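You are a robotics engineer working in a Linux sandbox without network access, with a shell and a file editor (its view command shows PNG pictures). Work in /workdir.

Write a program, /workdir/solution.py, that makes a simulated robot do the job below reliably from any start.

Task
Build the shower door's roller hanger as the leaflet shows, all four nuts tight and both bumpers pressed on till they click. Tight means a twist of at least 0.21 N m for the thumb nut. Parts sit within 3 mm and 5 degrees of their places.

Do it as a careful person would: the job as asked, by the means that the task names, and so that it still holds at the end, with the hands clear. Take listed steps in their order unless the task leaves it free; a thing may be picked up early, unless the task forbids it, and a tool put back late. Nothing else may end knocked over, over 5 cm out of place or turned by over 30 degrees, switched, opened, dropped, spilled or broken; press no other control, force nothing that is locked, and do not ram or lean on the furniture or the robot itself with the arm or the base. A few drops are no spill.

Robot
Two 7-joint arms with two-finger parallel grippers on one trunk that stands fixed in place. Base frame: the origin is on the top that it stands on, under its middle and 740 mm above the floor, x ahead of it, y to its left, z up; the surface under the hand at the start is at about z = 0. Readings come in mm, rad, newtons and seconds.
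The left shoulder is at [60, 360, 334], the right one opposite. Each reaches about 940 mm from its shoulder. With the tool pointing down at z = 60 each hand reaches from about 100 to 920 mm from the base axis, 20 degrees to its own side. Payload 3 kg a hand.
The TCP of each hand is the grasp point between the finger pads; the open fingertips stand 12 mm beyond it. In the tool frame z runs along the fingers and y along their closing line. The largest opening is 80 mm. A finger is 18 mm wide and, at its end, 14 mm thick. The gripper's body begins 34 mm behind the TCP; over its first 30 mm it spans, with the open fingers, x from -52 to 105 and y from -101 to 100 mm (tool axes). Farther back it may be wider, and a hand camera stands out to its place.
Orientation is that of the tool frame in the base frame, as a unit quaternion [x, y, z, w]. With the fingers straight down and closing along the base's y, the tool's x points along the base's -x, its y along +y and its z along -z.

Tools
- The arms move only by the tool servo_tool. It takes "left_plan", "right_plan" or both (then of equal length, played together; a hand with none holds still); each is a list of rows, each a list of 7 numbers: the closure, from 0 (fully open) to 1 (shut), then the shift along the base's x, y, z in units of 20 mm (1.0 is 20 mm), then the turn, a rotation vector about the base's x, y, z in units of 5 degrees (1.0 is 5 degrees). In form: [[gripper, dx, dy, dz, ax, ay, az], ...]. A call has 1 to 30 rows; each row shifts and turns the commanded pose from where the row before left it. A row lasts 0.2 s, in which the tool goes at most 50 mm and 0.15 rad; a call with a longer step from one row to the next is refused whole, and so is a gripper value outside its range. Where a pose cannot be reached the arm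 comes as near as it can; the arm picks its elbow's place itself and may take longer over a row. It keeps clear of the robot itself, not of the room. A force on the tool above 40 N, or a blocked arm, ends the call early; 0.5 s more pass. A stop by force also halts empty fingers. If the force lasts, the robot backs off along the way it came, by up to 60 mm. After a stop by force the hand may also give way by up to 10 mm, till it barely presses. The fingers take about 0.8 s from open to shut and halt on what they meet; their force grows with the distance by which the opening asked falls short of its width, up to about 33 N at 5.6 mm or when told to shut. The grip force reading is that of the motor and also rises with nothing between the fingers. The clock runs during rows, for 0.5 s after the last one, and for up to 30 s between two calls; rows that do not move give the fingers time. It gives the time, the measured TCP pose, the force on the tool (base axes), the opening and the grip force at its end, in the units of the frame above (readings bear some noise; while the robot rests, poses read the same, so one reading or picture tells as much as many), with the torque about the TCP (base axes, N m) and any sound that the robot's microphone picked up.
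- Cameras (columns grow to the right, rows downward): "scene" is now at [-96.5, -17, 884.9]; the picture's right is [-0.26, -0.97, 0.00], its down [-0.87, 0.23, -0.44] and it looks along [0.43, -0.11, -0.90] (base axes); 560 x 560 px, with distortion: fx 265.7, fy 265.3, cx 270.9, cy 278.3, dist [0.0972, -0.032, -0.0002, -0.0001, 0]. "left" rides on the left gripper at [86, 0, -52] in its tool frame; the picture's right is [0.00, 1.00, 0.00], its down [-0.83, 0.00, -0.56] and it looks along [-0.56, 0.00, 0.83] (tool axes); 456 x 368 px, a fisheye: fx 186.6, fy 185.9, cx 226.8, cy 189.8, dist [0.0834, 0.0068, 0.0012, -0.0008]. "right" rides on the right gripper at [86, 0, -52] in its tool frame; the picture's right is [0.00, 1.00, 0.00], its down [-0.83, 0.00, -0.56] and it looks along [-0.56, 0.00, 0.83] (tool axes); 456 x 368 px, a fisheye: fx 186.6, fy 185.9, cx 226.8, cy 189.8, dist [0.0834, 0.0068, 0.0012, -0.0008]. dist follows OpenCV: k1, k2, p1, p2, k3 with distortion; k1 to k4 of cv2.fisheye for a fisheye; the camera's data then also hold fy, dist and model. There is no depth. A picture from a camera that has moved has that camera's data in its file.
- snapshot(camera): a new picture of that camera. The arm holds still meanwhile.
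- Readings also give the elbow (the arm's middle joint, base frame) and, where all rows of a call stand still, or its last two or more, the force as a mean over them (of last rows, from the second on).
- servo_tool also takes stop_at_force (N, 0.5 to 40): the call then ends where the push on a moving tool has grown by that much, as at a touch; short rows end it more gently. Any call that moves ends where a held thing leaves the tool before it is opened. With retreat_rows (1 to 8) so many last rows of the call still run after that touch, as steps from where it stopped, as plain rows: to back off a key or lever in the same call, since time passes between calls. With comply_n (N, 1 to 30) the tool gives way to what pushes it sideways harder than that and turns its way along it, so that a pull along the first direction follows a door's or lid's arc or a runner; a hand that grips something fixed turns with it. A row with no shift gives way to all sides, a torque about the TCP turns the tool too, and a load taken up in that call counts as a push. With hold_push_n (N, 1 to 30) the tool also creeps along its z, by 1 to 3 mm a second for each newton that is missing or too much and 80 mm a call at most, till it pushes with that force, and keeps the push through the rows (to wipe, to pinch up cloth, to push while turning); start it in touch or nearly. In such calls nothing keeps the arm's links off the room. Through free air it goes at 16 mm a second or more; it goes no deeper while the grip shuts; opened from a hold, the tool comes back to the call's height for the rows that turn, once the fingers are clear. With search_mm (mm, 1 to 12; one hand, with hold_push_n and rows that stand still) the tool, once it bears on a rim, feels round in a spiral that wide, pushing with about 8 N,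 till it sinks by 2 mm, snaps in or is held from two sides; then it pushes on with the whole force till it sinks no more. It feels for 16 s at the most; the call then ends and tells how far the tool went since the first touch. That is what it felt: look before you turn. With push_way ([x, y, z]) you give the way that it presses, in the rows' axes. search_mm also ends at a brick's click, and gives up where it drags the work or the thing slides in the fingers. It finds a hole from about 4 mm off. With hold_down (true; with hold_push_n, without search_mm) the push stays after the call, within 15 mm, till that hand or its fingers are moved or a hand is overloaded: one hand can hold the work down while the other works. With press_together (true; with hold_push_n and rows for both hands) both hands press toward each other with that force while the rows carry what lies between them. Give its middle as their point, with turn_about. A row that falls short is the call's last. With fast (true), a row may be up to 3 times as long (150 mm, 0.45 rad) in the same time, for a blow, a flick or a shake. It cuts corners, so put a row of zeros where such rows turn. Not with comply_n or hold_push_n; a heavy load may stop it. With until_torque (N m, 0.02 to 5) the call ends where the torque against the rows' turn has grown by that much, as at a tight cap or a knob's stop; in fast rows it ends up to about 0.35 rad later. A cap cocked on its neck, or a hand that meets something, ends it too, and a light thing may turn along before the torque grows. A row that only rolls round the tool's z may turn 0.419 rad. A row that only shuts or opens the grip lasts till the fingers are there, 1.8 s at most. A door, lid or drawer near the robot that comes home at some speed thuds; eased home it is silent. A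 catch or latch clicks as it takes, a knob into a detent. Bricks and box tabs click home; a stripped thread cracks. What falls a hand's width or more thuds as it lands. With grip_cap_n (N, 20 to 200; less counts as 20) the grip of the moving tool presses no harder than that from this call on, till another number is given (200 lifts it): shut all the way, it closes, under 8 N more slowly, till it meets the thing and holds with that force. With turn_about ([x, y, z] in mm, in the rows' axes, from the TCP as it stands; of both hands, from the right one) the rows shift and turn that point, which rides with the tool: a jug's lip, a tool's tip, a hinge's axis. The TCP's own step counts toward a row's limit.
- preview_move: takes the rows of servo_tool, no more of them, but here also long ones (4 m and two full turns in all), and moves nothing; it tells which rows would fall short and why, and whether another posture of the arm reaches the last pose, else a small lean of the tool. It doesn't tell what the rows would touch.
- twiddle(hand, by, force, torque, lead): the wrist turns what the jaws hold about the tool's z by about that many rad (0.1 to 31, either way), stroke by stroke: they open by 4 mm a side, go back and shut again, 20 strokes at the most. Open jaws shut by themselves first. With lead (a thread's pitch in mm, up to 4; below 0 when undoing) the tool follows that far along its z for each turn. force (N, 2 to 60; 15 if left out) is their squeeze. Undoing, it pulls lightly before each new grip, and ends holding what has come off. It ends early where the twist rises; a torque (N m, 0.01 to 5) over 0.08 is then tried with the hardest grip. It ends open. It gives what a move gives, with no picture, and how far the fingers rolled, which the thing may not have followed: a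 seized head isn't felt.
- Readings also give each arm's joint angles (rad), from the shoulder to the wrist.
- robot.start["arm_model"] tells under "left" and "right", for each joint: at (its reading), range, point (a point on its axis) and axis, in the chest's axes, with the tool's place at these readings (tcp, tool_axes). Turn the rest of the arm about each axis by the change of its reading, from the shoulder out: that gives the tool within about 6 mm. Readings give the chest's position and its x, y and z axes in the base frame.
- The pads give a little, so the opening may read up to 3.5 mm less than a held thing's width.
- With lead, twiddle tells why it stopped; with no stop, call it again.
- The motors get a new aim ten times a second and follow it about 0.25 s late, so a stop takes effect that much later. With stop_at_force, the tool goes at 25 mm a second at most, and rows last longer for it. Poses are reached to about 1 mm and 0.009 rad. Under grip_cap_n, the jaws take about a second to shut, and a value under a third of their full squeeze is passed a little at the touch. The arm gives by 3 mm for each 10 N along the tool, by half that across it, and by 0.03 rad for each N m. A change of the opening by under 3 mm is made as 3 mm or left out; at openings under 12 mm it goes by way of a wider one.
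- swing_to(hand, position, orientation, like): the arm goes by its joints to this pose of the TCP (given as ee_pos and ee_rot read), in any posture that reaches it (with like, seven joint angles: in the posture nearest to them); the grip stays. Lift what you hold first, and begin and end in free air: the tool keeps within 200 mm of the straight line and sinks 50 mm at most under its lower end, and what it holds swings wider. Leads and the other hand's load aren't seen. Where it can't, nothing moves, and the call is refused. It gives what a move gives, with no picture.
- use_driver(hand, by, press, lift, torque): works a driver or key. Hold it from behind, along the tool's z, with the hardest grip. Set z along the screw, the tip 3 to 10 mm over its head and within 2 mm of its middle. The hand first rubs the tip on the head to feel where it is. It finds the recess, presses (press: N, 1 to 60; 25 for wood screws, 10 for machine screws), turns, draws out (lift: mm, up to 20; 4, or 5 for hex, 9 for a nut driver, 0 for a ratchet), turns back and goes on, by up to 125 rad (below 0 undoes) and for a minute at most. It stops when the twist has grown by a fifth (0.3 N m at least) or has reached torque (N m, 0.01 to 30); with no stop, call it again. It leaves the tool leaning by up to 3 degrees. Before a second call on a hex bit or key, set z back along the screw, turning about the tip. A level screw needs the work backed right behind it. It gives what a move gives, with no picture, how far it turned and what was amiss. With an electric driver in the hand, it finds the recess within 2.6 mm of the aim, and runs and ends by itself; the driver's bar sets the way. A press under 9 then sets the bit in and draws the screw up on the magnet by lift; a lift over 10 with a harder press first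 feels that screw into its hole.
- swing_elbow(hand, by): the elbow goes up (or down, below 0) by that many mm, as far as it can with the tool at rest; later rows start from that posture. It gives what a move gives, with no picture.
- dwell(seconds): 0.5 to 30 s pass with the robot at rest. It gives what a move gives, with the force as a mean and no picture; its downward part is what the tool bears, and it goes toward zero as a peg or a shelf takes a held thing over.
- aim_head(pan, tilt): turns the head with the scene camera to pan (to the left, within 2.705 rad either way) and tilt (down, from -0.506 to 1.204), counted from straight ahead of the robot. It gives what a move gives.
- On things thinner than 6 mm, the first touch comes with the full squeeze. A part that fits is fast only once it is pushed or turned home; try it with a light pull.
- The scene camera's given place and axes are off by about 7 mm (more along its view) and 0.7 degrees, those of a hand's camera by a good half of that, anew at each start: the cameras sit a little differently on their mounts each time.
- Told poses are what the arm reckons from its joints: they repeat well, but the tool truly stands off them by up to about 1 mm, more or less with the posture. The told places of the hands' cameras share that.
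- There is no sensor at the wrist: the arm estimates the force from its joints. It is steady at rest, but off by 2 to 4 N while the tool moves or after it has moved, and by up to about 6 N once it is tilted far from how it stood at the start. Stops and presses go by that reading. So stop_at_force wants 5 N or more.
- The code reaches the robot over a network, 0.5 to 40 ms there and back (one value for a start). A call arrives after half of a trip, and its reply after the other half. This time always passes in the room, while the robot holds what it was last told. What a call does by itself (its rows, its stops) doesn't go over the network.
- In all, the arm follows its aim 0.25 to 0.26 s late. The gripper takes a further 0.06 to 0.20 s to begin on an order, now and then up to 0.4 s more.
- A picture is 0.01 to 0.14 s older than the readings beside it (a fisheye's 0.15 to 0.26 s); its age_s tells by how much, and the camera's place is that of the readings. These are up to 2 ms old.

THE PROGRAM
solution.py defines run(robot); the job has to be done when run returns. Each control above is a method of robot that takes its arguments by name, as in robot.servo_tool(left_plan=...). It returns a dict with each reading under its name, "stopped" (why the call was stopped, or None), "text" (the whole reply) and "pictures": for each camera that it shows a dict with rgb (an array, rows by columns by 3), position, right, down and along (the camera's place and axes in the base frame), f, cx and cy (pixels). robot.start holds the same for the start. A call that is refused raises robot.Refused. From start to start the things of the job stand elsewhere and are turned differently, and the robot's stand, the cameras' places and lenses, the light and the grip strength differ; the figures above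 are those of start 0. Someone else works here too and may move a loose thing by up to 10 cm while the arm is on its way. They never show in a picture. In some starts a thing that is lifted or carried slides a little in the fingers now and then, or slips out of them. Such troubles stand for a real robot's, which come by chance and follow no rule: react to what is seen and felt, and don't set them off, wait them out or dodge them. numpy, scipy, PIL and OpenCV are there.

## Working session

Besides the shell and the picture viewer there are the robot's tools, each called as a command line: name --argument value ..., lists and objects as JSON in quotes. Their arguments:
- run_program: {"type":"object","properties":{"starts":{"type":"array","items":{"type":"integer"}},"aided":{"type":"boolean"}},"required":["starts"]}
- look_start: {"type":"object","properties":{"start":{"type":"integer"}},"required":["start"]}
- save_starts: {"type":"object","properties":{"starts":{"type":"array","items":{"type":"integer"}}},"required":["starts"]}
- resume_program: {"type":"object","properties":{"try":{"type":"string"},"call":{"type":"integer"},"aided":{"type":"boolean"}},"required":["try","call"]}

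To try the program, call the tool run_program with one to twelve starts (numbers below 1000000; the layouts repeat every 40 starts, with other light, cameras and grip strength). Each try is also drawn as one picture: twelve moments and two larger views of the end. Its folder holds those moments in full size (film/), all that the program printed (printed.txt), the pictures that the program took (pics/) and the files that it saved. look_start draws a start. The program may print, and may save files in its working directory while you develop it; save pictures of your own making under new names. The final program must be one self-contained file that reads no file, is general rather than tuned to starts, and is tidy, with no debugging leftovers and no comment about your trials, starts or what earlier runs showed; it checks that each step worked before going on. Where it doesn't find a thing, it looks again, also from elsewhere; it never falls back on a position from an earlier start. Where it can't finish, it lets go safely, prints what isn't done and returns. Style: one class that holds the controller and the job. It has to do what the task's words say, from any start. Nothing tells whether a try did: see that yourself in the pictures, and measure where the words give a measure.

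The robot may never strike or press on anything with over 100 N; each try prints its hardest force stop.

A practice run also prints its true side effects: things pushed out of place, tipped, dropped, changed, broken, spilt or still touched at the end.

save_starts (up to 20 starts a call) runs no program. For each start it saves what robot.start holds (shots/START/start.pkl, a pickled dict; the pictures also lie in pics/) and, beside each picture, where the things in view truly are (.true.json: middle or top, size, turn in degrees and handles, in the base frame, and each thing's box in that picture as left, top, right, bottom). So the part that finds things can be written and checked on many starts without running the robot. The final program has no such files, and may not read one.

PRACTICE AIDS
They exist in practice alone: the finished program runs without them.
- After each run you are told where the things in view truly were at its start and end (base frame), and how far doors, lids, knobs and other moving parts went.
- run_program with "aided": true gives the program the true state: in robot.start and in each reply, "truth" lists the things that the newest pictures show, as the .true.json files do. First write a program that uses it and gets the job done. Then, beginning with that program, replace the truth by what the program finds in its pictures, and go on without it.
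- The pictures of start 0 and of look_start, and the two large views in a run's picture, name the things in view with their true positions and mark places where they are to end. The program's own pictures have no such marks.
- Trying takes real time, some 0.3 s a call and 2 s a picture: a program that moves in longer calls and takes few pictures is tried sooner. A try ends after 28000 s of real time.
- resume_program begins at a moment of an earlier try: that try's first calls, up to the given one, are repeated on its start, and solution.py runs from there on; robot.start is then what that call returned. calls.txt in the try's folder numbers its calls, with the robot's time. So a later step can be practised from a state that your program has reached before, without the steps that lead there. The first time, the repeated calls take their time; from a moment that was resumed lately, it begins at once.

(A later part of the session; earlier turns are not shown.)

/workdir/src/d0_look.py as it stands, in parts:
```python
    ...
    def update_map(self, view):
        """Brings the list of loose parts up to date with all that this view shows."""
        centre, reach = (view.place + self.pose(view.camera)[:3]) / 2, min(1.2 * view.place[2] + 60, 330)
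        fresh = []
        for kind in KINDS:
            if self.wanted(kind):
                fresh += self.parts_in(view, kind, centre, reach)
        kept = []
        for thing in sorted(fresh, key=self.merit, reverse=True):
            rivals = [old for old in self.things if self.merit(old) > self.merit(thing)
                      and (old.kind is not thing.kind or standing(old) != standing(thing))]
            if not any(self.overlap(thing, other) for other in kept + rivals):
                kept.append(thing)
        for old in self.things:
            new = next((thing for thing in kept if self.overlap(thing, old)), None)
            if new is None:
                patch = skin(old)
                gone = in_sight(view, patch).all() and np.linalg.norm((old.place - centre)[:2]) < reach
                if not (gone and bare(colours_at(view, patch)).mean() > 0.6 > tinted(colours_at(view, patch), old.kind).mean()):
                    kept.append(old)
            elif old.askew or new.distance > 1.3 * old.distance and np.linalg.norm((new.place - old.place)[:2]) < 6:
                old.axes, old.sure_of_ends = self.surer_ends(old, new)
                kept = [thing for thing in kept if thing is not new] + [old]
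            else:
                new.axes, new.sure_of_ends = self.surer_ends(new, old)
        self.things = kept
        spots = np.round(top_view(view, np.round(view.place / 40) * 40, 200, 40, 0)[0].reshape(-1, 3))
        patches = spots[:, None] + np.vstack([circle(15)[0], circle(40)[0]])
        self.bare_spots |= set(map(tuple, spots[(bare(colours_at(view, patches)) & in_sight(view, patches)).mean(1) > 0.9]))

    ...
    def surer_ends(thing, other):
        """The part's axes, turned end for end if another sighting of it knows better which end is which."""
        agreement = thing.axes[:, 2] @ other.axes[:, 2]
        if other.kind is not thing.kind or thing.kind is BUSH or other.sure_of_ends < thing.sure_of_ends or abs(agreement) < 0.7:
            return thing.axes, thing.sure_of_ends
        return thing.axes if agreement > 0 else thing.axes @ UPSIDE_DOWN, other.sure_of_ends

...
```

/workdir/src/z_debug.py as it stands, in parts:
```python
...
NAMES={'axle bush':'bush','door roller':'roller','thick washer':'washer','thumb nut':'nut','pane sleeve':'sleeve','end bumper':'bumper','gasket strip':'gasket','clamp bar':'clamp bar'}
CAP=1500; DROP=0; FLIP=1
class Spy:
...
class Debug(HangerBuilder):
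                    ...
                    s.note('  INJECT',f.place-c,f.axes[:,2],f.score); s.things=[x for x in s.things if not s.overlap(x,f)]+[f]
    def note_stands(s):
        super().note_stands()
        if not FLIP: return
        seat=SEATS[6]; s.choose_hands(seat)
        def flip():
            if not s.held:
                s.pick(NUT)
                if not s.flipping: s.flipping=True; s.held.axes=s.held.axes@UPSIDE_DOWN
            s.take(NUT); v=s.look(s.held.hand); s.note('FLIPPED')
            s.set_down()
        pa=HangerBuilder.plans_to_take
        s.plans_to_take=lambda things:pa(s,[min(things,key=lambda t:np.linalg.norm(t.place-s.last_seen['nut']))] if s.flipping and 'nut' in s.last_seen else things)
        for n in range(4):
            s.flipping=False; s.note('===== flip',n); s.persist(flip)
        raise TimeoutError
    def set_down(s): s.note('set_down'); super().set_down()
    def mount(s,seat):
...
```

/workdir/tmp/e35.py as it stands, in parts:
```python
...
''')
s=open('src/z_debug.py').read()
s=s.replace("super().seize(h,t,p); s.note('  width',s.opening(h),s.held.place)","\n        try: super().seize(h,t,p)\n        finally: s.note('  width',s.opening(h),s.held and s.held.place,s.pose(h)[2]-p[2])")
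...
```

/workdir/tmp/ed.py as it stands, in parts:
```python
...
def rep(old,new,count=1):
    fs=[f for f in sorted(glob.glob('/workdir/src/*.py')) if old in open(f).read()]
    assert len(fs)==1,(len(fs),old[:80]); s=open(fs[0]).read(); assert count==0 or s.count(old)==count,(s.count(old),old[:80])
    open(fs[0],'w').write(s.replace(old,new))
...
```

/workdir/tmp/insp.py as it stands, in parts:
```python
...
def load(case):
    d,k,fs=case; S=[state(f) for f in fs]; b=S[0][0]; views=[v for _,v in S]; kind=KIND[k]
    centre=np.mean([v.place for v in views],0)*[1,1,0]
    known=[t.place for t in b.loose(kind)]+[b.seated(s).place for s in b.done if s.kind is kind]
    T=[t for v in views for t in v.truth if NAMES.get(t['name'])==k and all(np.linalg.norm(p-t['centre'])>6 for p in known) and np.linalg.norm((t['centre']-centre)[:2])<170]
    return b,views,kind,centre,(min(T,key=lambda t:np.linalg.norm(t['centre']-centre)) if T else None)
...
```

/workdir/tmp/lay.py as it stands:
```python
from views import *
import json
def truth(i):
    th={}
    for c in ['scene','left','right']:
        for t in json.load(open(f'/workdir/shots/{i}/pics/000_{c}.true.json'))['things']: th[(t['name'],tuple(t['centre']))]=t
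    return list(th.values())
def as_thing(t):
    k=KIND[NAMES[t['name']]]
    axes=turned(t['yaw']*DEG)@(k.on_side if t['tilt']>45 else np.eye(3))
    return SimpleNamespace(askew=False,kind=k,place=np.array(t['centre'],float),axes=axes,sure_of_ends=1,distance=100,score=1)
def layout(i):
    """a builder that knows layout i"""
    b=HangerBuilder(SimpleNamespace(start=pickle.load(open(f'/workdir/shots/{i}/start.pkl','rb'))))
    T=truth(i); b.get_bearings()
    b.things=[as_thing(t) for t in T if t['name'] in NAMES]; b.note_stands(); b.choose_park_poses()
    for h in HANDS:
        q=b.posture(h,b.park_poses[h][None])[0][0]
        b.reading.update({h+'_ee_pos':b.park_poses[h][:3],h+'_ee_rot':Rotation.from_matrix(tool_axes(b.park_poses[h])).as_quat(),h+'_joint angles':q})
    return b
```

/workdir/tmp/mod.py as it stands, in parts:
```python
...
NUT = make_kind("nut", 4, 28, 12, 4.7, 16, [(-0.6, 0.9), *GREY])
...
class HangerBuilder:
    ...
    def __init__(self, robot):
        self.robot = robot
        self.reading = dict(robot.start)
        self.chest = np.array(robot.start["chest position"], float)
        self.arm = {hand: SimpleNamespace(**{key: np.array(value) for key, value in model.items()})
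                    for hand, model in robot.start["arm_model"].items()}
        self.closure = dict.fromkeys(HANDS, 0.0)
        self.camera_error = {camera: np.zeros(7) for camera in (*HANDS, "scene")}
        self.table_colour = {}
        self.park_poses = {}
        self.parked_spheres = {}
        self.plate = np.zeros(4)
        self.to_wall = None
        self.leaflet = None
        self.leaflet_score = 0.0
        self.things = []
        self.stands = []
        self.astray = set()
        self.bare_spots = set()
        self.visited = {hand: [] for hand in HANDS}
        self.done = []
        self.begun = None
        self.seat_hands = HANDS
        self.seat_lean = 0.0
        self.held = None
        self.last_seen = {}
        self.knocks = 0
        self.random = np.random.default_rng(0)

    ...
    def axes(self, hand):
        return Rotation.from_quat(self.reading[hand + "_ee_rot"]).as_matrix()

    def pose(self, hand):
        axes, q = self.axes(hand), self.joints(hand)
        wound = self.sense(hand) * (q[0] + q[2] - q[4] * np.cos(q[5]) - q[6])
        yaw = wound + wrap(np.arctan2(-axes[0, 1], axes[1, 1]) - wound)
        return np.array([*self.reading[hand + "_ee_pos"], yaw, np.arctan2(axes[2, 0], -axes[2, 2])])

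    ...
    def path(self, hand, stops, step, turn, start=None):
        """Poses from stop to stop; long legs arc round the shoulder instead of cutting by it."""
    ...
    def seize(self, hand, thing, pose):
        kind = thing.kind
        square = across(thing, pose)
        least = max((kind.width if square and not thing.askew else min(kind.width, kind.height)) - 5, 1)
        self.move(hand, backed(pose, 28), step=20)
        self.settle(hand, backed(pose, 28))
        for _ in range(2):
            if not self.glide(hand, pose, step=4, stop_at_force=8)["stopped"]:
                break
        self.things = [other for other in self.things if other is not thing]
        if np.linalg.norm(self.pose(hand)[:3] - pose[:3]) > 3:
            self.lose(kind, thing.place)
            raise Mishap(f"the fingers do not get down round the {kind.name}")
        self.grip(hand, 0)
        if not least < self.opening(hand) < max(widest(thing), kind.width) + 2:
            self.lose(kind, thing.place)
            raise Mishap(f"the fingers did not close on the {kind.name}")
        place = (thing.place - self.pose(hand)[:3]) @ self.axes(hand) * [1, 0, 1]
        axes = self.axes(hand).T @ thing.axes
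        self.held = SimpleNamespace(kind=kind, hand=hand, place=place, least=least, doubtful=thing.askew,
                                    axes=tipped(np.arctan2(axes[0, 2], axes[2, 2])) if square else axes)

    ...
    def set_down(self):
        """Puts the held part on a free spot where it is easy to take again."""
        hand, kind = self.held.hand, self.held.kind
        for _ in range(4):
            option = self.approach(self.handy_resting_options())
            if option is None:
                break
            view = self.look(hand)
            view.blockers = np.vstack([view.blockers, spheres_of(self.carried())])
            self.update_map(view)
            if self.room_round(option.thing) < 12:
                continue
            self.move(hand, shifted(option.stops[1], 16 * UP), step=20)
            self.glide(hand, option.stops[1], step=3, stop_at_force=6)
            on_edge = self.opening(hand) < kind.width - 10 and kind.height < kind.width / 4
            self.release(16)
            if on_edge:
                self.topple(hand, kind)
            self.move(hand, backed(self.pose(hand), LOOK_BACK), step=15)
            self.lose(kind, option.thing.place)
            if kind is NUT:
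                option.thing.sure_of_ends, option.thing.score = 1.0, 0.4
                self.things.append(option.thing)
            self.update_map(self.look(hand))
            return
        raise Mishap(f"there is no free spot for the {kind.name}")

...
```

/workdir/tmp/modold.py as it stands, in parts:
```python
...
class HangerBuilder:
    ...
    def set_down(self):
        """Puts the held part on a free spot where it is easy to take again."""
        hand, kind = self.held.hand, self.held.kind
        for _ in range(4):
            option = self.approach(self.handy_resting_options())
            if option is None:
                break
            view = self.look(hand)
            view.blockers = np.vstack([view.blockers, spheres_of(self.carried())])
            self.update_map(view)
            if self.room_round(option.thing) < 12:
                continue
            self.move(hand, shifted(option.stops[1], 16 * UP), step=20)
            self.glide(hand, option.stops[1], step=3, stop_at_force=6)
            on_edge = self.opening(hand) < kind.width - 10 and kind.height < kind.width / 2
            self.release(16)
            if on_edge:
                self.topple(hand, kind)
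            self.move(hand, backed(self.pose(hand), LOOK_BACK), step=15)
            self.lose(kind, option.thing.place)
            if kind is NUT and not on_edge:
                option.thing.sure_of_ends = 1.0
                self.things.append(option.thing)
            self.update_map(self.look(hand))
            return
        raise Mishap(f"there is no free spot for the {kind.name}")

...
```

```bash
cd /workdir; for s in 1 9 16 27; do echo == $s; grep "===== flip\|seize\|in hand\|MISHAP\|INSPECT\|STOPPED" runs/028_start$s/log.txt | sed -E 's/truth-belief \(tool\)//; s/score.*yaw.lean//; s/^[0-9]+ #[0-9]+ +//; s/ +/ /g; s/(STOPPED).*/\1/' | cut -c1-90 | tr '\n' ';' | sed 's/===== /\n/g'; echo; done
```

```text
== 1

flip 0;seize right nut [446.76 122.35 6. ] axis [0. 0. 1.] [105. 0.] ;v16 set_down in hand: [ 0.26 0.39 -0.2 ] tilt 0;seize right nut [440.44 -81.31 6. ] axis [ 0. 0. -1.] [105. 50.] ;v19 set_down in hand: [-0.72 0.73 0.51] tilt 82;seize right nut [ 446.4 -117.06 13.93] axis [-0.5 0.87 0. ] [120. 42.] ;v22 set_down in hand: [0.21 0.59 0.31] tilt 164;seize right nut [440.1 -79.44 6. ] axis [0. 0. 1.] [60. 0.] ;v25 flip in hand: [ 0.62 0.52 -0.1 ] tilt 180;v26 set_down in hand: [0.48 0.7 0.1 ] tilt 179;
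flip 1;seize right nut [ 439.23 -120. 6. ] axis [0. 0. 1.] [75. 0.] ;v29 set_down in hand: [ 0.53 0.87 -0.3 ] tilt 180;seize right nut [440.31 -80.63 6. ] axis [ 0. 0. -1.] [105. 50.] ;v32 set_down in hand: [0.02 0.23 0.59] tilt 98;seize right nut [ 441.35 -121.73 13.93] axis [-0.5 0.87 0. ] [120. 42.] ;v35 set_down in hand: [0.46 0.91 0.3 ] tilt 17;seize right nut [441.13 -80.98 6. ] axis [0. 0. 1.] [60. 0.] ;v38 flip in hand: [ 1.07 0.24 -0.1 ] tilt 0;v39 set_down in hand: [1.13 0.78 0.6 ] tilt 0;
flip 2;seize right nut [ 479.98 -160.02 6. ] axis [0. 0. 1.] [60. 0.] ;v42 set_down in hand: [ 0.73 0.93 -0.21] tilt 1;seize right nut [ 440.35 -119.83 6. ] axis [ 0. 0. -1.] [105. 50.] ;v45 set_down in hand: [-0.03 1.07 -0.05] tilt 82;seize right nut [444.94 -81.52 13.93] axis [0. 1. 0.] [90. 42.] ;v48 set_down in hand: [1.05 0.5 1.25] tilt 164;seize right nut [ 439.6 -122.64 6. ] axis [0. 0. 1.] [90. 0.] ;v51 flip in hand: [ 0.76 0.39 -0.1 ] tilt 180;v52 set_down in hand: [0.17 0.51 0.2 ] tilt 180;
flip 3;seize right nut [439.53 -79.67 6. ] axis [0. 0. 1.] [90. 0.] ;v55 set_down in hand: [1.32 0.25 0.3 ] tilt 180;seize right nut [439.27 -80.08 6. ] axis [ 0. 0. -1.] [105. 50.] ;v58 set_down in hand: [-0.25 -0.03 0.2 ] tilt 98;seize right nut [ 416.83 -136.44 13.93] axis [-0.54 0.84 0. ] [122.4 42. ] ;v62 set_down in hand: [0.65 1.2 1.24] tilt 16;seize right nut [ 440.12 -119.79 6. ] axis [0. 0. 1.] [90. 0.] ;INSPECT v65-67 nut true on plate [ 60. -223. 6.] tilt 180 err 0.99 ('plain', '0', 0.68);INSPECT v65-67 nut true on plate [154. -83. 6.] tilt 0 err 2.09 ('plain', '0', 0.6);seize right nut [ 390.95 -121.53 6. ] axis [0. 0. 1.] [75. 0.] ;v69 flip in hand: [1.23 0.95 0.31] tilt 180;v70 set_down in hand: [1.32 0.34 0.6 ] tilt 179;
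== 9

flip 0;seize right nut [ 450.37 -104.12 6. ] axis [0. 0. 1.] [45. 0.] ;v18 set_down in hand: [ 0.91 -1.12 0.41] tilt 0;seize right nut [199.81 39.69 6. ] axis [ 0. 0. -1.] [60. 50.] ;v21 set_down in hand: [0.95 0.62 0.25] tilt 82;INSPECT v23-25 nut true on plate [ 108. -451. 14.] tilt 90 err 0.79 ('plain', '90', 0.35);INSPECT v23-25 nut true on plate [ -16. -323. 6.] tilt 0 err 0.86 ('plain', '0', 0.61);seize right nut [ 440.93 -403.09 13.93] axis [0.51 0.86 0. ] [59.04 42. ] ;v27 set_down in hand: [0.74 0.16 0.76] tilt 164;seize right nut [ 478.56 -399.81 6. ] axis [0. 0. 1.] [45. 0.] ;v30 flip in hand: [ 0.47 0.24 -0.1 ] tilt 180;v31 set_down in hand: [ 1.37 -0.45 0.4 ] tilt 180;
flip 1;seize right nut [ 520.08 -400.15 6. ] axis [0. 0. 1.] [30. 0.] ;v34 set_down in hand: [ 1.38 -0.33 -0.7 ] tilt 180;seize right nut [ 480.05 -400.87 6. ] axis [ 0. 0. -1.] [75. 50.] ;v37 set_down in hand: [0.42 0.32 0.37] tilt 98;seize right nut [ 557.04 -363.47 13.93] axis [-0.48 0.88 0. ] [118.56 42. ] ;STOPPED;INSPECT v40-42 nut true on plate [ 266. -378. 6.] tilt 0 err 1.34 ('plain', '0', 0.59);INSPECT v40-42 nut true on plate [ 229. -280. 6.] tilt 0 err 104.56 ('plain', '0', 0.59);seize right nut [ 595.92 -327.44 6. ] axis [0. 0. 1.] [90. 0.] ;v44 flip in hand: [0.96 0.17 0.1 ] tilt 0;v45 set_down in hand: [ 1.41 0.24 -0.4 ] tilt 0;
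flip 2;seize right nut [ 600.61 -280.54 6. ] axis [0. 0. 1.] [60. 0.] ;v48 set_down in hand: [1.33 0.31 0.4 ] tilt 0;seize right nut [ 558.74 -360.39 6. ] axis [ 0. 0. -1.] [105. 50.] ;v51 set_down in hand: [0.17 0.52 0.26] tilt 82;seize right nut [ 558.85 -229.11 6. ] axis [0. 0. 1.] [75. 0.] ;v55 flip in hand: [ 1.09 0.02 -0.7 ] tilt 0;v56 set_down in hand: [ 1.55 0.53 -0.21] tilt 0;
flip 3;seize right nut [186.14 131.71 6. ] axis [0. 0. 1.] [120. 0.] ;v59 set_down in hand: [ 1.81 -0.61 0.11] tilt 1;seize right nut [199.54 120.13 6. ] axis [ 0. 0. -1.] [120. -32.] ;STOPPED;seize right nut [200.22 39.63 6. ] axis [0. 0. 1.] [120. 0.] ;v63 flip in hand: [ 1.59 0.49 -0.09] tilt 0;v64 set_down in hand: [ 0.73 0.72 -0.7 ] tilt 0;
== 16

flip 0;seize right nut [ 474.59 -227.16 6. ] axis [0. 0. 1.] [15. 0.] ;v16 set_down in hand: [ 0.36 -0.65 -0.4 ] tilt 0;seize right nut [ 439.74 -120.4 6. ] axis [ 0. 0. -1.] [90. 50.] ;v19 set_down in hand: [ 0.39 -0.81 1.18] tilt 82;seize right nut [442.69 117.44 13.93] axis [0. 1. 0.] [90. 42.] ;v22 set_down in hand: [1.55 0.51 2.99] tilt 164;seize right nut [439.42 119.51 6. ] axis [0. 0. 1.] [105. 0.] ;v25 flip in hand: [ 1.68 -0.37 -0.3 ] tilt 179;v26 set_down in hand: [ 0.7 -1.09 0.4 ] tilt 180;
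flip 1;seize right nut [439.42 119.73 6. ] axis [0. 0. 1.] [60. 0.] ;STOPPED;INSPECT v29-31 nut true on plate [ 92. 178. 6.] tilt 180 err 1.14 ('plain', '0', 0.58);seize right nut [421.11 129.8 6. ] axis [0. 0. 1.] [105. 0.] ;v33 set_down in hand: [ 1.53 -0.6 -0.2 ] tilt 180;seize right nut [360.55 159.07 6. ] axis [ 0. 0. -1.] [ 0. 50.] ;v36 set_down in hand: [ 0.95 -0.48 0.19] tilt 99;INSPECT v39-41 nut true on plate [108. 167. 14.] tilt 90 err 1.16 ('plain', '90', 0.38);seize right nut [438.19 117.96 13.93] axis [0. 1. 0.] [90. 30.] ;v43 set_down in hand: [ 1.08 -0.55 0.62] tilt 28;seize right nut [363.02 157.95 6. ] axis [0. 0. 1.] [120. 0.] ;v46 flip in hand: [ 1.24 -0.12 -0.5 ] tilt 0;v47 set_down in hand: [1. 0.02 0.1 ] tilt 0;
flip 2;seize right nut [440.73 120.26 6. ] axis [0. 0. 1.] [120. 0.] ;v50 set_down in hand: [1.65 0.11 0.39] tilt 1;seize right nut [361.01 158.57 6. ] axis [ 0. 0. -1.] [-0. 50.] ;v53 set_down in hand: [ 1.4 -0.87 1. ] tilt 81;INSPECT v55-57 nut true on plate [104. 167. 14.] tilt 90 err 1.41 ('plain', '90', 0.39);seize right nut [436.05 117.37 13.93] axis [-0.04 1. 0. ] [92.4 42. ] ;v59 set_down in hand: [1.36 0.24 1.18] tilt 164;seize right nut [439.23 119.83 6. ] axis [0. 0. 1.] [90. 0.] ;v62 flip in hand: [ 0.64 -0.6 -0.1 ] tilt 180;v63 set_down in hand: [ 1.13 -0.35 0.3 ] tilt 180;
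flip 3;seize right nut [439.87 120.13 6. ] axis [0. 0. 1.] [75. 0.] ;v66 set_down in hand: [ 0.93 -0.51 -0.31] tilt 180;seize right nut [360.45 158.93 6. ] axis [ 0. 0. -1.] [ 0. 50.] ;v69 set_down in hand: [ 1.85 -0.42 0.02] tilt 98;seize right nut [440.15 117. 13.93] axis [0. 1. 0.] [90. 42.] ;v72 set_down in hand: [ 1.22 -0.4 1.26] tilt 15;seize right nut [440.23 120.1 6. ] axis [0. 0. 1.] [105. 0.] ;v75 flip in hand: [ 1.77 -0.42 -0.7 ] tilt 0;v76 set_down in hand: [2.27 0.39 0.2 ] tilt 0;
== 27

flip 0;seize right nut [483.17 -19.64 6. ] axis [0. 0. 1.] [15. 0.] ;v16 set_down in hand: [ 0.87 -0.2 0.6 ] tilt 0;seize right nut [199.2 40.01 6. ] axis [ 0. 0. -1.] [60. 50.] ;v19 set_down in hand: [-0.01 -0.59 0.21] tilt 83;INSPECT v21-23 nut true on plate [-138. 51. 14.] tilt 90 err 1.32 ('plain', '90', 0.39);seize right nut [192.18 1.95 13.93] axis [-0.03 1. 0. ] [91.44 42. ] ;v25 set_down in hand: [ 0.17 -0.09 0.56] tilt 16;seize right nut [199.55 80.09 6. ] axis [0. 0. 1.] [120. 0.] ;v28 flip in hand: [ 1.72 0.95 -0.4 ] tilt 0;v29 set_down in hand: [ 1.54 -0.2 -0.1 ] tilt 0;
flip 1;seize right nut [200.11 39.7 6. ] axis [0. 0. 1.] [120. 0.] ;v32 set_down in hand: [ 0.9 -0.06 -0.3 ] tilt 0;seize right nut [200.5 40.27 6. ] axis [ 0. 0. -1.] [60. 50.] ;v35 set_down in hand: [ 0.26 -0.51 0.38] tilt 82;seize left nut [201.13 2.81 13.93] axis [ 0.02 -1. -0. ] [-89.04 42. ] ;v38 set_down in hand: [0.49 0.72 0.5 ] tilt 164;seize left nut [200.65 -41.6 6. ] axis [0. 0. 1.] [-225. 0.] ;v41 flip in hand: [0.54 1.16 0.29] tilt 180;v42 set_down in hand: [ 0.63 -0.74 0.2 ] tilt 180;
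flip 2;seize left nut [200.46 -40.26 6. ] axis [0. 0. 1.] [-120. 0.] ;v45 set_down in hand: [ 0.62 -0.2 -0.6 ] tilt 180;seize left nut [200.12 -39.95 6. ] axis [ 0. 0. -1.] [-60. 50.] ;v48 set_down in hand: [-1.83 -0.45 0.41] tilt 98;INSPECT v50-52 nut true on plate [110. -30. 14.] tilt 90 err 0.67 ('plain', '90', 0.38);seize left nut [439.58 -79.29 13.93] axis [0.45 0.89 0. ] [-116.64 -12. ] ;STOPPED;seize left nut [ 72.26 -194.86 6. ] axis [0. 0. 1.] [-135. -25.] ;STOPPED;INSPECT v55-57 nut true on plate [-244. -132. 6.] tilt 0 err 1.43 ('plain', '0', 0.57);INSPECT v55-57 nut true on plate [-94. -56. 6.] tilt 180 err 2.56 ('plain', '0', 0.51);seize left nut [ 87.11 -181.86 6. ] axis [0. 0. 1.] [-60. 0.] ;v59 flip in hand: [ 0.66 -0.04 -0.6 ] tilt 0;v60 set_down in hand: [ 0.2 -0.44 -0.61] tilt 0;
flip 3;seize left nut [200.15 -40. 6.05] axis [ 0. -0. 1.] [-60. 0.] ;v63 set_down in hand: [ 0.41 -0.66 0.05] tilt 0;seize left nut [199.03 -37.45 6. ] axis [ 0. 0. -1.] [-240. -32.] ;v66 set_down in hand: [ 2.8 -0.43 -1.62] tilt 82;seize right nut [192.24 -0.7 13.93] axis [-0.06 1. 0. ] [93.6 42. ] ;v69 set_down in hand: [ 0.5 -0.07 0.67] tilt 164;seize right nut [161.22 160.75 6. ] axis [0. 0. 1.] [135. 0.] ;v72 flip in hand: [ 1.18 0.33 -0.3 ] tilt 180;v73 set_down in hand: [1.85 0.42 0.61] tilt 179;
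```

```bash
cd /workdir; grep -n "===== flip" runs/028_start9/log.txt; awk '/===== flip 0/,/===== flip 1/' runs/028_start9/log.txt | grep -v preview | cut -c1-150 | head -24;  awk '/===== flip 2/,/===== flip 3/' runs/028_start9/log.txt | grep -v preview | cut -c1-150; cd tmp; cat > v1.py <<'E'
from views import *
for s in (1,9,16,27):
    last=None
    for f in sorted(glob.glob('../runs/028_start%d/v*.pkl'%s)):
        d=pickle.load(open(f,'rb'))
        T=[t for t in d['truth'] if t['name']=='thumb nut' and 60<t['tilt']<120]
        if T: print(s,f[-18:-4].split('v')[-1],'t%.0f'%d['reading']['t'],'held' if d['held'] else '',[(t['centre'],t['tilt']) for t in T])
E
python3 v1.py | cut -c1-110 | head -90
```

```text
13:108 #72 ===== flip 0
50:224 #165 ===== flip 1
85:330 #252 ===== flip 2
110:420 #319 ===== flip 3
108 #72 ===== flip 0
112 #76   v17 map [ 388. -168.  120.] gas1 cla1 rol2 was2 bus2 sle2 nut4 bum2 cpu 1.05
112 #76 seize right nut [ 450.37 -104.12    6.  ] axis [0. 0. 1.] score 0.59 yaw/lean [45.  0.] 
117 #79   width 27.2 [ 0.34  0.   10.8 ] 0.8
118 #80 set_down
124 #84   v18 set_down in hand: truth-belief (tool) [ 0.91 -1.12  0.41] tilt 0
124 #84   v18 map [158. -36. 122.] gas1 cla1 rol2 was2 bus2 sle2 nut3 bum2 cpu 0.37
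130 #90   v19 map [157. -38. 121.] gas1 cla1 rol2 was2 bus2 sle2 nut4 bum2 cpu 0.79
135 #94   v20 map [213.  59. 151.] gas1 cla1 rol2 was2 bus2 sle2 nut4 bum2 cpu 0.59
135 #94 seize right nut [199.81  39.69   6.  ] axis [ 0.  0. -1.] score 0.83 yaw/lean [60. 50.] 
139 #97   width 27.0 [-7.21 -0.    7.43] 0.31
141 #98 set_down
150 #103   v21 set_down in hand: truth-belief (tool) [0.95 0.62 0.25] tilt 82
150 #103   v21 map [ 382. -501.   65.] gas1 cla1 rol2 was2 bus2 sle2 nut3 bum2 cpu 0.26
156 #109   v22 map [ 371. -522.   59.] gas1 cla1 rol2 was2 bus2 sle2 nut3 bum2 cpu 0.26
160 #113   v23 map [ 389. -463.  198.] gas1 cla1 rol2 was2 bus2 sle2 nut4 bum2 cpu 1.19
164 #117   v24 map [ 520. -416.  197.] gas1 cla1 rol2 was2 bus2 sle2 nut4 bum2 cpu 1.19
168 #121   v25 map [ 415. -326.  197.] gas1 cla1 rol2 was2 bus2 sle2 nut4 bum2 cpu 1.29
168 #121 free fit nut [ 315.58 -272.69   19.57] [ 0.51 -0.28  0.81] 0.19
168 #121 INSPECT v23-25 nut true on plate [ 108. -451.   14.] tilt 90 err 0.79 ('plain', '90', 0.35)
168 #121 INSPECT v23-25 nut true on plate [ -16. -323.    6.] tilt 0 err 0.86 ('plain', '0', 0.61)
181 #125   v26 map [ 441. -399.  153.] gas1 cla1 rol2 was2 bus2 sle2 nut4 bum2 cpu 0.64
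181 #125 seize right nut [ 440.93 -403.09   13.93] axis [0.51 0.86 0.  ] score 0.4 yaw/lean [59.04 42.  ] 
188 #131   width 27.2 [-1.48 -0.    1.58] -0.27
330 #252 ===== flip 2
332 #256   v47 map [ 557. -358.  121.] gas1 cla1 rol2 was2 bus2 sle2 nut5 bum2 cpu 0.84
332 #256 seize right nut [ 600.61 -280.54    6.  ] axis [0. 0. 1.] score 0.61 yaw/lean [60.  0.] 
339 #260   width 26.6 [ 0.59  0.   10.3 ] 0.3
340 #261 set_down
344 #265   v48 set_down in hand: truth-belief (tool) [1.33 0.31 0.4 ] tilt 0
344 #265   v48 map [ 518. -437.  121.] gas1 cla1 rol2 was2 bus2 sle2 nut4 bum2 cpu 0.35
350 #271   v49 map [ 517. -437.  120.] gas1 cla1 rol2 was2 bus2 sle2 nut5 bum2 cpu 0.53
355 #275   v50 map [ 556. -336.  152.] gas1 cla1 rol2 was2 bus2 sle2 nut5 bum2 cpu 0.39
355 #275 seize right nut [ 558.74 -360.39    6.  ] axis [ 0.  0. -1.] score 0.7 yaw/lean [105.  50.] 
362 #281   width 27.2 [-7.2  -0.    6.05] -0.59
363 #282 set_down
368 #286   v51 set_down in hand: truth-belief (tool) [0.17 0.52 0.26] tilt 82
368 #286   v51 map [ 659. -420.   65.] gas1 cla1 rol2 was2 bus2 sle2 nut4 bum2 cpu 0.48
375 #292   v52 map [ 671. -440.   58.] gas1 cla1 rol2 was2 bus2 sle2 nut5 bum2 cpu 0.27
395 #299   v53 map [ 614. -340.  151.] gas1 cla1 rol2 was2 bus2 sle2 nut4 bum3 cpu 0.46
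399 #303   v54 map [ 538. -314.  120.] gas1 cla1 rol2 was2 bus2 sle2 nut5 bum2 cpu 0.92
399 #303 seize right nut [ 558.85 -229.11    6.  ] axis [0. 0. 1.] score 0.58 yaw/lean [75.  0.] 
404 #306   width 27.0 [ 0.24 -0.   10.1 ] 0.1
406 #309   v55 flip in hand: truth-belief (tool) [ 1.09  0.02 -0.7 ] tilt 0
406 #309 FLIPPED
406 #309 set_down
414 #313   v56 set_down in hand: truth-belief (tool) [ 1.55  0.53 -0.21] tilt 0
414 #313   v56 map [246. -36. 121.] gas1 cla1 rol2 was2 bus2 sle2 nut4 bum2 cpu 0.33
420 #319   v57 map [246. -35. 121.] gas1 cla1 rol2 was2 bus2 sle2 nut5 bum2 cpu 0.51
420 #319 ===== flip 3
1 019_set_down t148 held [([439.0, -120.0, 60.0], 82)]
1 020_set_down t155  [([442.0, -119.0, 14.0], 90)]
1 021_pick t159  [([442.0, -119.0, 14.0], 90)]
1 032_set_down t245 held [([439.0, -120.0, 59.0], 98)]
1 033_set_down t252  [([441.0, -122.0, 14.0], 90)]
1 034_pick t257  [([441.0, -122.0, 14.0], 90)]
1 045_set_down t342 held [([439.0, -80.0, 60.0], 82)]
1 046_set_down t349  [([440.0, -82.0, 14.0], 90)]
1 047_pick t353  [([440.0, -82.0, 14.0], 90)]
1 058_set_down t435 held [([440.0, -120.0, 58.0], 98)]
1 059_set_down t441  [([413.0, -139.0, 14.0], 90)]
1 060_pick t446  [([413.0, -139.0, 14.0], 90)]
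1 061_pick t449  [([413.0, -139.0, 14.0], 90)]
9 021_set_down t150 held [([439.0, -400.0, 59.0], 82)]
9 022_set_down t156  [([437.0, -401.0, 14.0], 90)]
9 023_look_from t160  [([437.0, -401.0, 14.0], 90)]
9 024_look_from t164  [([437.0, -401.0, 14.0], 90)]
9 025_look_from t168  [([437.0, -401.0, 14.0], 90)]
9 026_pick t181  [([437.0, -401.0, 14.0], 90)]
9 037_set_down t264 held [([560.0, -361.0, 60.0], 98)]
9 038_set_down t270  [([561.0, -362.0, 14.0], 90)]
9 039_pick t275  [([561.0, -362.0, 14.0], 90)]
9 051_set_down t368 held [([600.0, -321.0, 60.0], 82)]
9 052_set_down t375  [([597.0, -324.0, 14.0], 90)]
9 053_pick t395  [([597.0, -324.0, 14.0], 90)]
9 054_pick t399  [([597.0, -324.0, 14.0], 90)]
9 055_flip t406 held [([597.0, -324.0, 14.0], 90)]
9 056_set_down t414 held [([597.0, -324.0, 14.0], 90)]
9 057_set_down t420  [([597.0, -324.0, 14.0], 90)]
9 058_pick t423  [([597.0, -324.0, 14.0], 90)]
9 059_set_down t433 held [([597.0, -324.0, 14.0], 90)]
9 060_set_down t439  [([597.0, -324.0, 14.0], 90)]
9 061_pick t443  [([597.0, -324.0, 14.0], 90)]
9 062_pick t455  [([597.0, -324.0, 14.0], 90)]
9 063_flip t464 held [([597.0, -324.0, 14.0], 90)]
9 064_set_down t469 held [([597.0, -324.0, 14.0], 90)]
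9 065_set_down t476  [([597.0, -324.0, 14.0], 90)]
16 019_set_down t142 held [([441.0, 120.0, 59.0], 82)]
16 020_set_down t148  [([441.0, 117.0, 14.0], 90)]
16 021_pick t153  [([441.0, 117.0, 14.0], 90)]
16 036_set_down t268 held [([441.0, 119.0, 59.0], 99)]
16 037_set_down t275  [([438.0, 117.0, 14.0], 90)]
16 038_pick t280  [([438.0, 117.0, 14.0], 90)]
16 039_look_from t284  [([438.0, 117.0, 14.0], 90)]
16 040_look_from t288  [([438.0, 117.0, 14.0], 90)]
16 041_look_from t292  [([438.0, 117.0, 14.0], 90)]
16 042_pick t304  [([438.0, 117.0, 14.0], 90)]
16 053_set_down t389 held [([440.0, 118.0, 59.0], 81)]
16 054_set_down t395  [([434.0, 117.0, 14.0], 90)]
16 055_look_from t399  [([434.0, 117.0, 14.0], 90)]
16 056_look_from t403  [([434.0, 117.0, 14.0], 90)]
16 057_look_from t406  [([434.0, 117.0, 14.0], 90)]
16 058_pick t416  [([434.0, 117.0, 14.0], 90)]
16 069_set_down t502 held [([440.0, 118.0, 59.0], 98)]
16 070_set_down t509  [([439.0, 116.0, 14.0], 90)]
16 071_pick t513  [([439.0, 116.0, 14.0], 90)]
27 019_set_down t148 held [([198.0, 1.0, 60.0], 83)]
27 020_set_down t154  [([192.0, 1.0, 14.0], 90)]
27 021_look_from t164  [([192.0, 1.0, 14.0], 90)]
27 022_look_from t167  [([192.0, 1.0, 14.0], 90)]
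27 023_look_from t171  [([192.0, 1.0, 14.0], 90)]
27 024_pick t185  [([192.0, 1.0, 14.0], 90)]
27 035_set_down t276 held [([198.0, -1.0, 60.0], 82)]
27 036_set_down t282  [([200.0, 3.0, 14.0], 90)]
27 037_pick t307  [([200.0, 3.0, 14.0], 90)]
27 048_set_down t393 held [([439.0, -81.0, 60.0], 98)]
27 049_set_down t400  [([440.0, -79.0, 14.0], 90)]
27 050_look_from t405  [([440.0, -79.0, 14.0], 90)]
27 051_look_from t409  [([440.0, -79.0, 14.0], 90)]
27 052_look_from t412  [([440.0, -79.0, 14.0], 90)]
27 053_pick t421  [([440.0, -79.0, 14.0], 90)]
27 066_set_down t539 held [([198.0, 0.0, 63.0], 82)]
27 067_set_down t546  [([192.0, -2.0, 14.0], 90)]
27 068_pick t564  [([192.0, -2.0, 14.0], 90)]
```

```bash
cd /workdir; cat > tmp/e39.py <<'E'
import sys,re; sys.path.insert(0,'tmp')
from ed import *
rep('''                option.thing.sure_of_ends, option.thing.score = 1.0, 0.4
                self.things.append(option.thing)
''','''                option.thing.sure_of_ends = 1.0
                self.laid_nuts.append(option.thing)
''')
rep('''        self.stands = []
''','''        self.laid_nuts = []
        self.stands = []
''')
rep('''        kept = []
        for thing in sorted(fresh, key=self.merit, reverse=True):
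''','''        for thing, laid in product(fresh, self.laid_nuts):
            if np.linalg.norm(thing.place - laid.place) < 40:
                thing.axes, thing.sure_of_ends = self.surer_ends(thing, laid)
        kept = []
        for thing in sorted(fresh, key=self.merit, reverse=True):
''')
rep('''        place = (thing.place - self.pose(hand)[:3]) @ self.axes(hand) * [1, 0, 1]
''','''        self.laid_nuts = [laid for laid in self.laid_nuts if kind is not NUT or np.linalg.norm(thing.place - laid.place) > 40]
        place = (thing.place - self.pose(hand)[:3]) @ self.axes(hand) * [1, 0, 1]
''')
s=open('src/z_debug.py').read()
a=s.index("    def note_stands(s):"); b=s.index("    def set_down(s): s.note")
open('tmp/flip_debug.txt','w').write(s[a:b])
open('src/z_debug.py','w').write((s[:a]+s[b:]).replace('CAP=1500; DROP=0; FLIP=1','CAP=2600; DROP=0'))
E
python3 tmp/e39.py; ./mk.sh; for b in 018 019 020 021 022 023 024 025; do echo $b $(ls -d runs/${b}_* 2>/dev/null | sed 's/.*start//' | awk '{print $1%40}' | sort -n); done
```

```text
1913 solution.py
018 7
019 0 1 2 3 4 5 7 12 18 19 22 28
020 1 3 4 5 7 12 14 19 22 26 28 29
021 1
022 1
023 1 2 4 6 8 9 10 22 24 25 26 38
024 11 13 15 16 17 18 20 21 22 23 27 30
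025 0 13 18 22 31 32 33 34 35 36 37 39
```

```bash
cd /workdir; rm -rf tmp/src_029; cp -r src tmp/src_029; cd tmp; python3 smoke.py 7 | tail -3
```

```text
        rest 12 [440.   400.     8.96] upright False [-60.  18.] cost 34.5 cpu 0.3
  right bumper                 ['left', 'right'] 0 plan 5 left [  83. -213.    9.] [-125.  -25.] cost 27.8 route 3 cpu 0.0 1.1 0.0
        rest 7 [440.   400.     8.66] upright False [-90. -32.] cost 36.9 cpu 0.3
```

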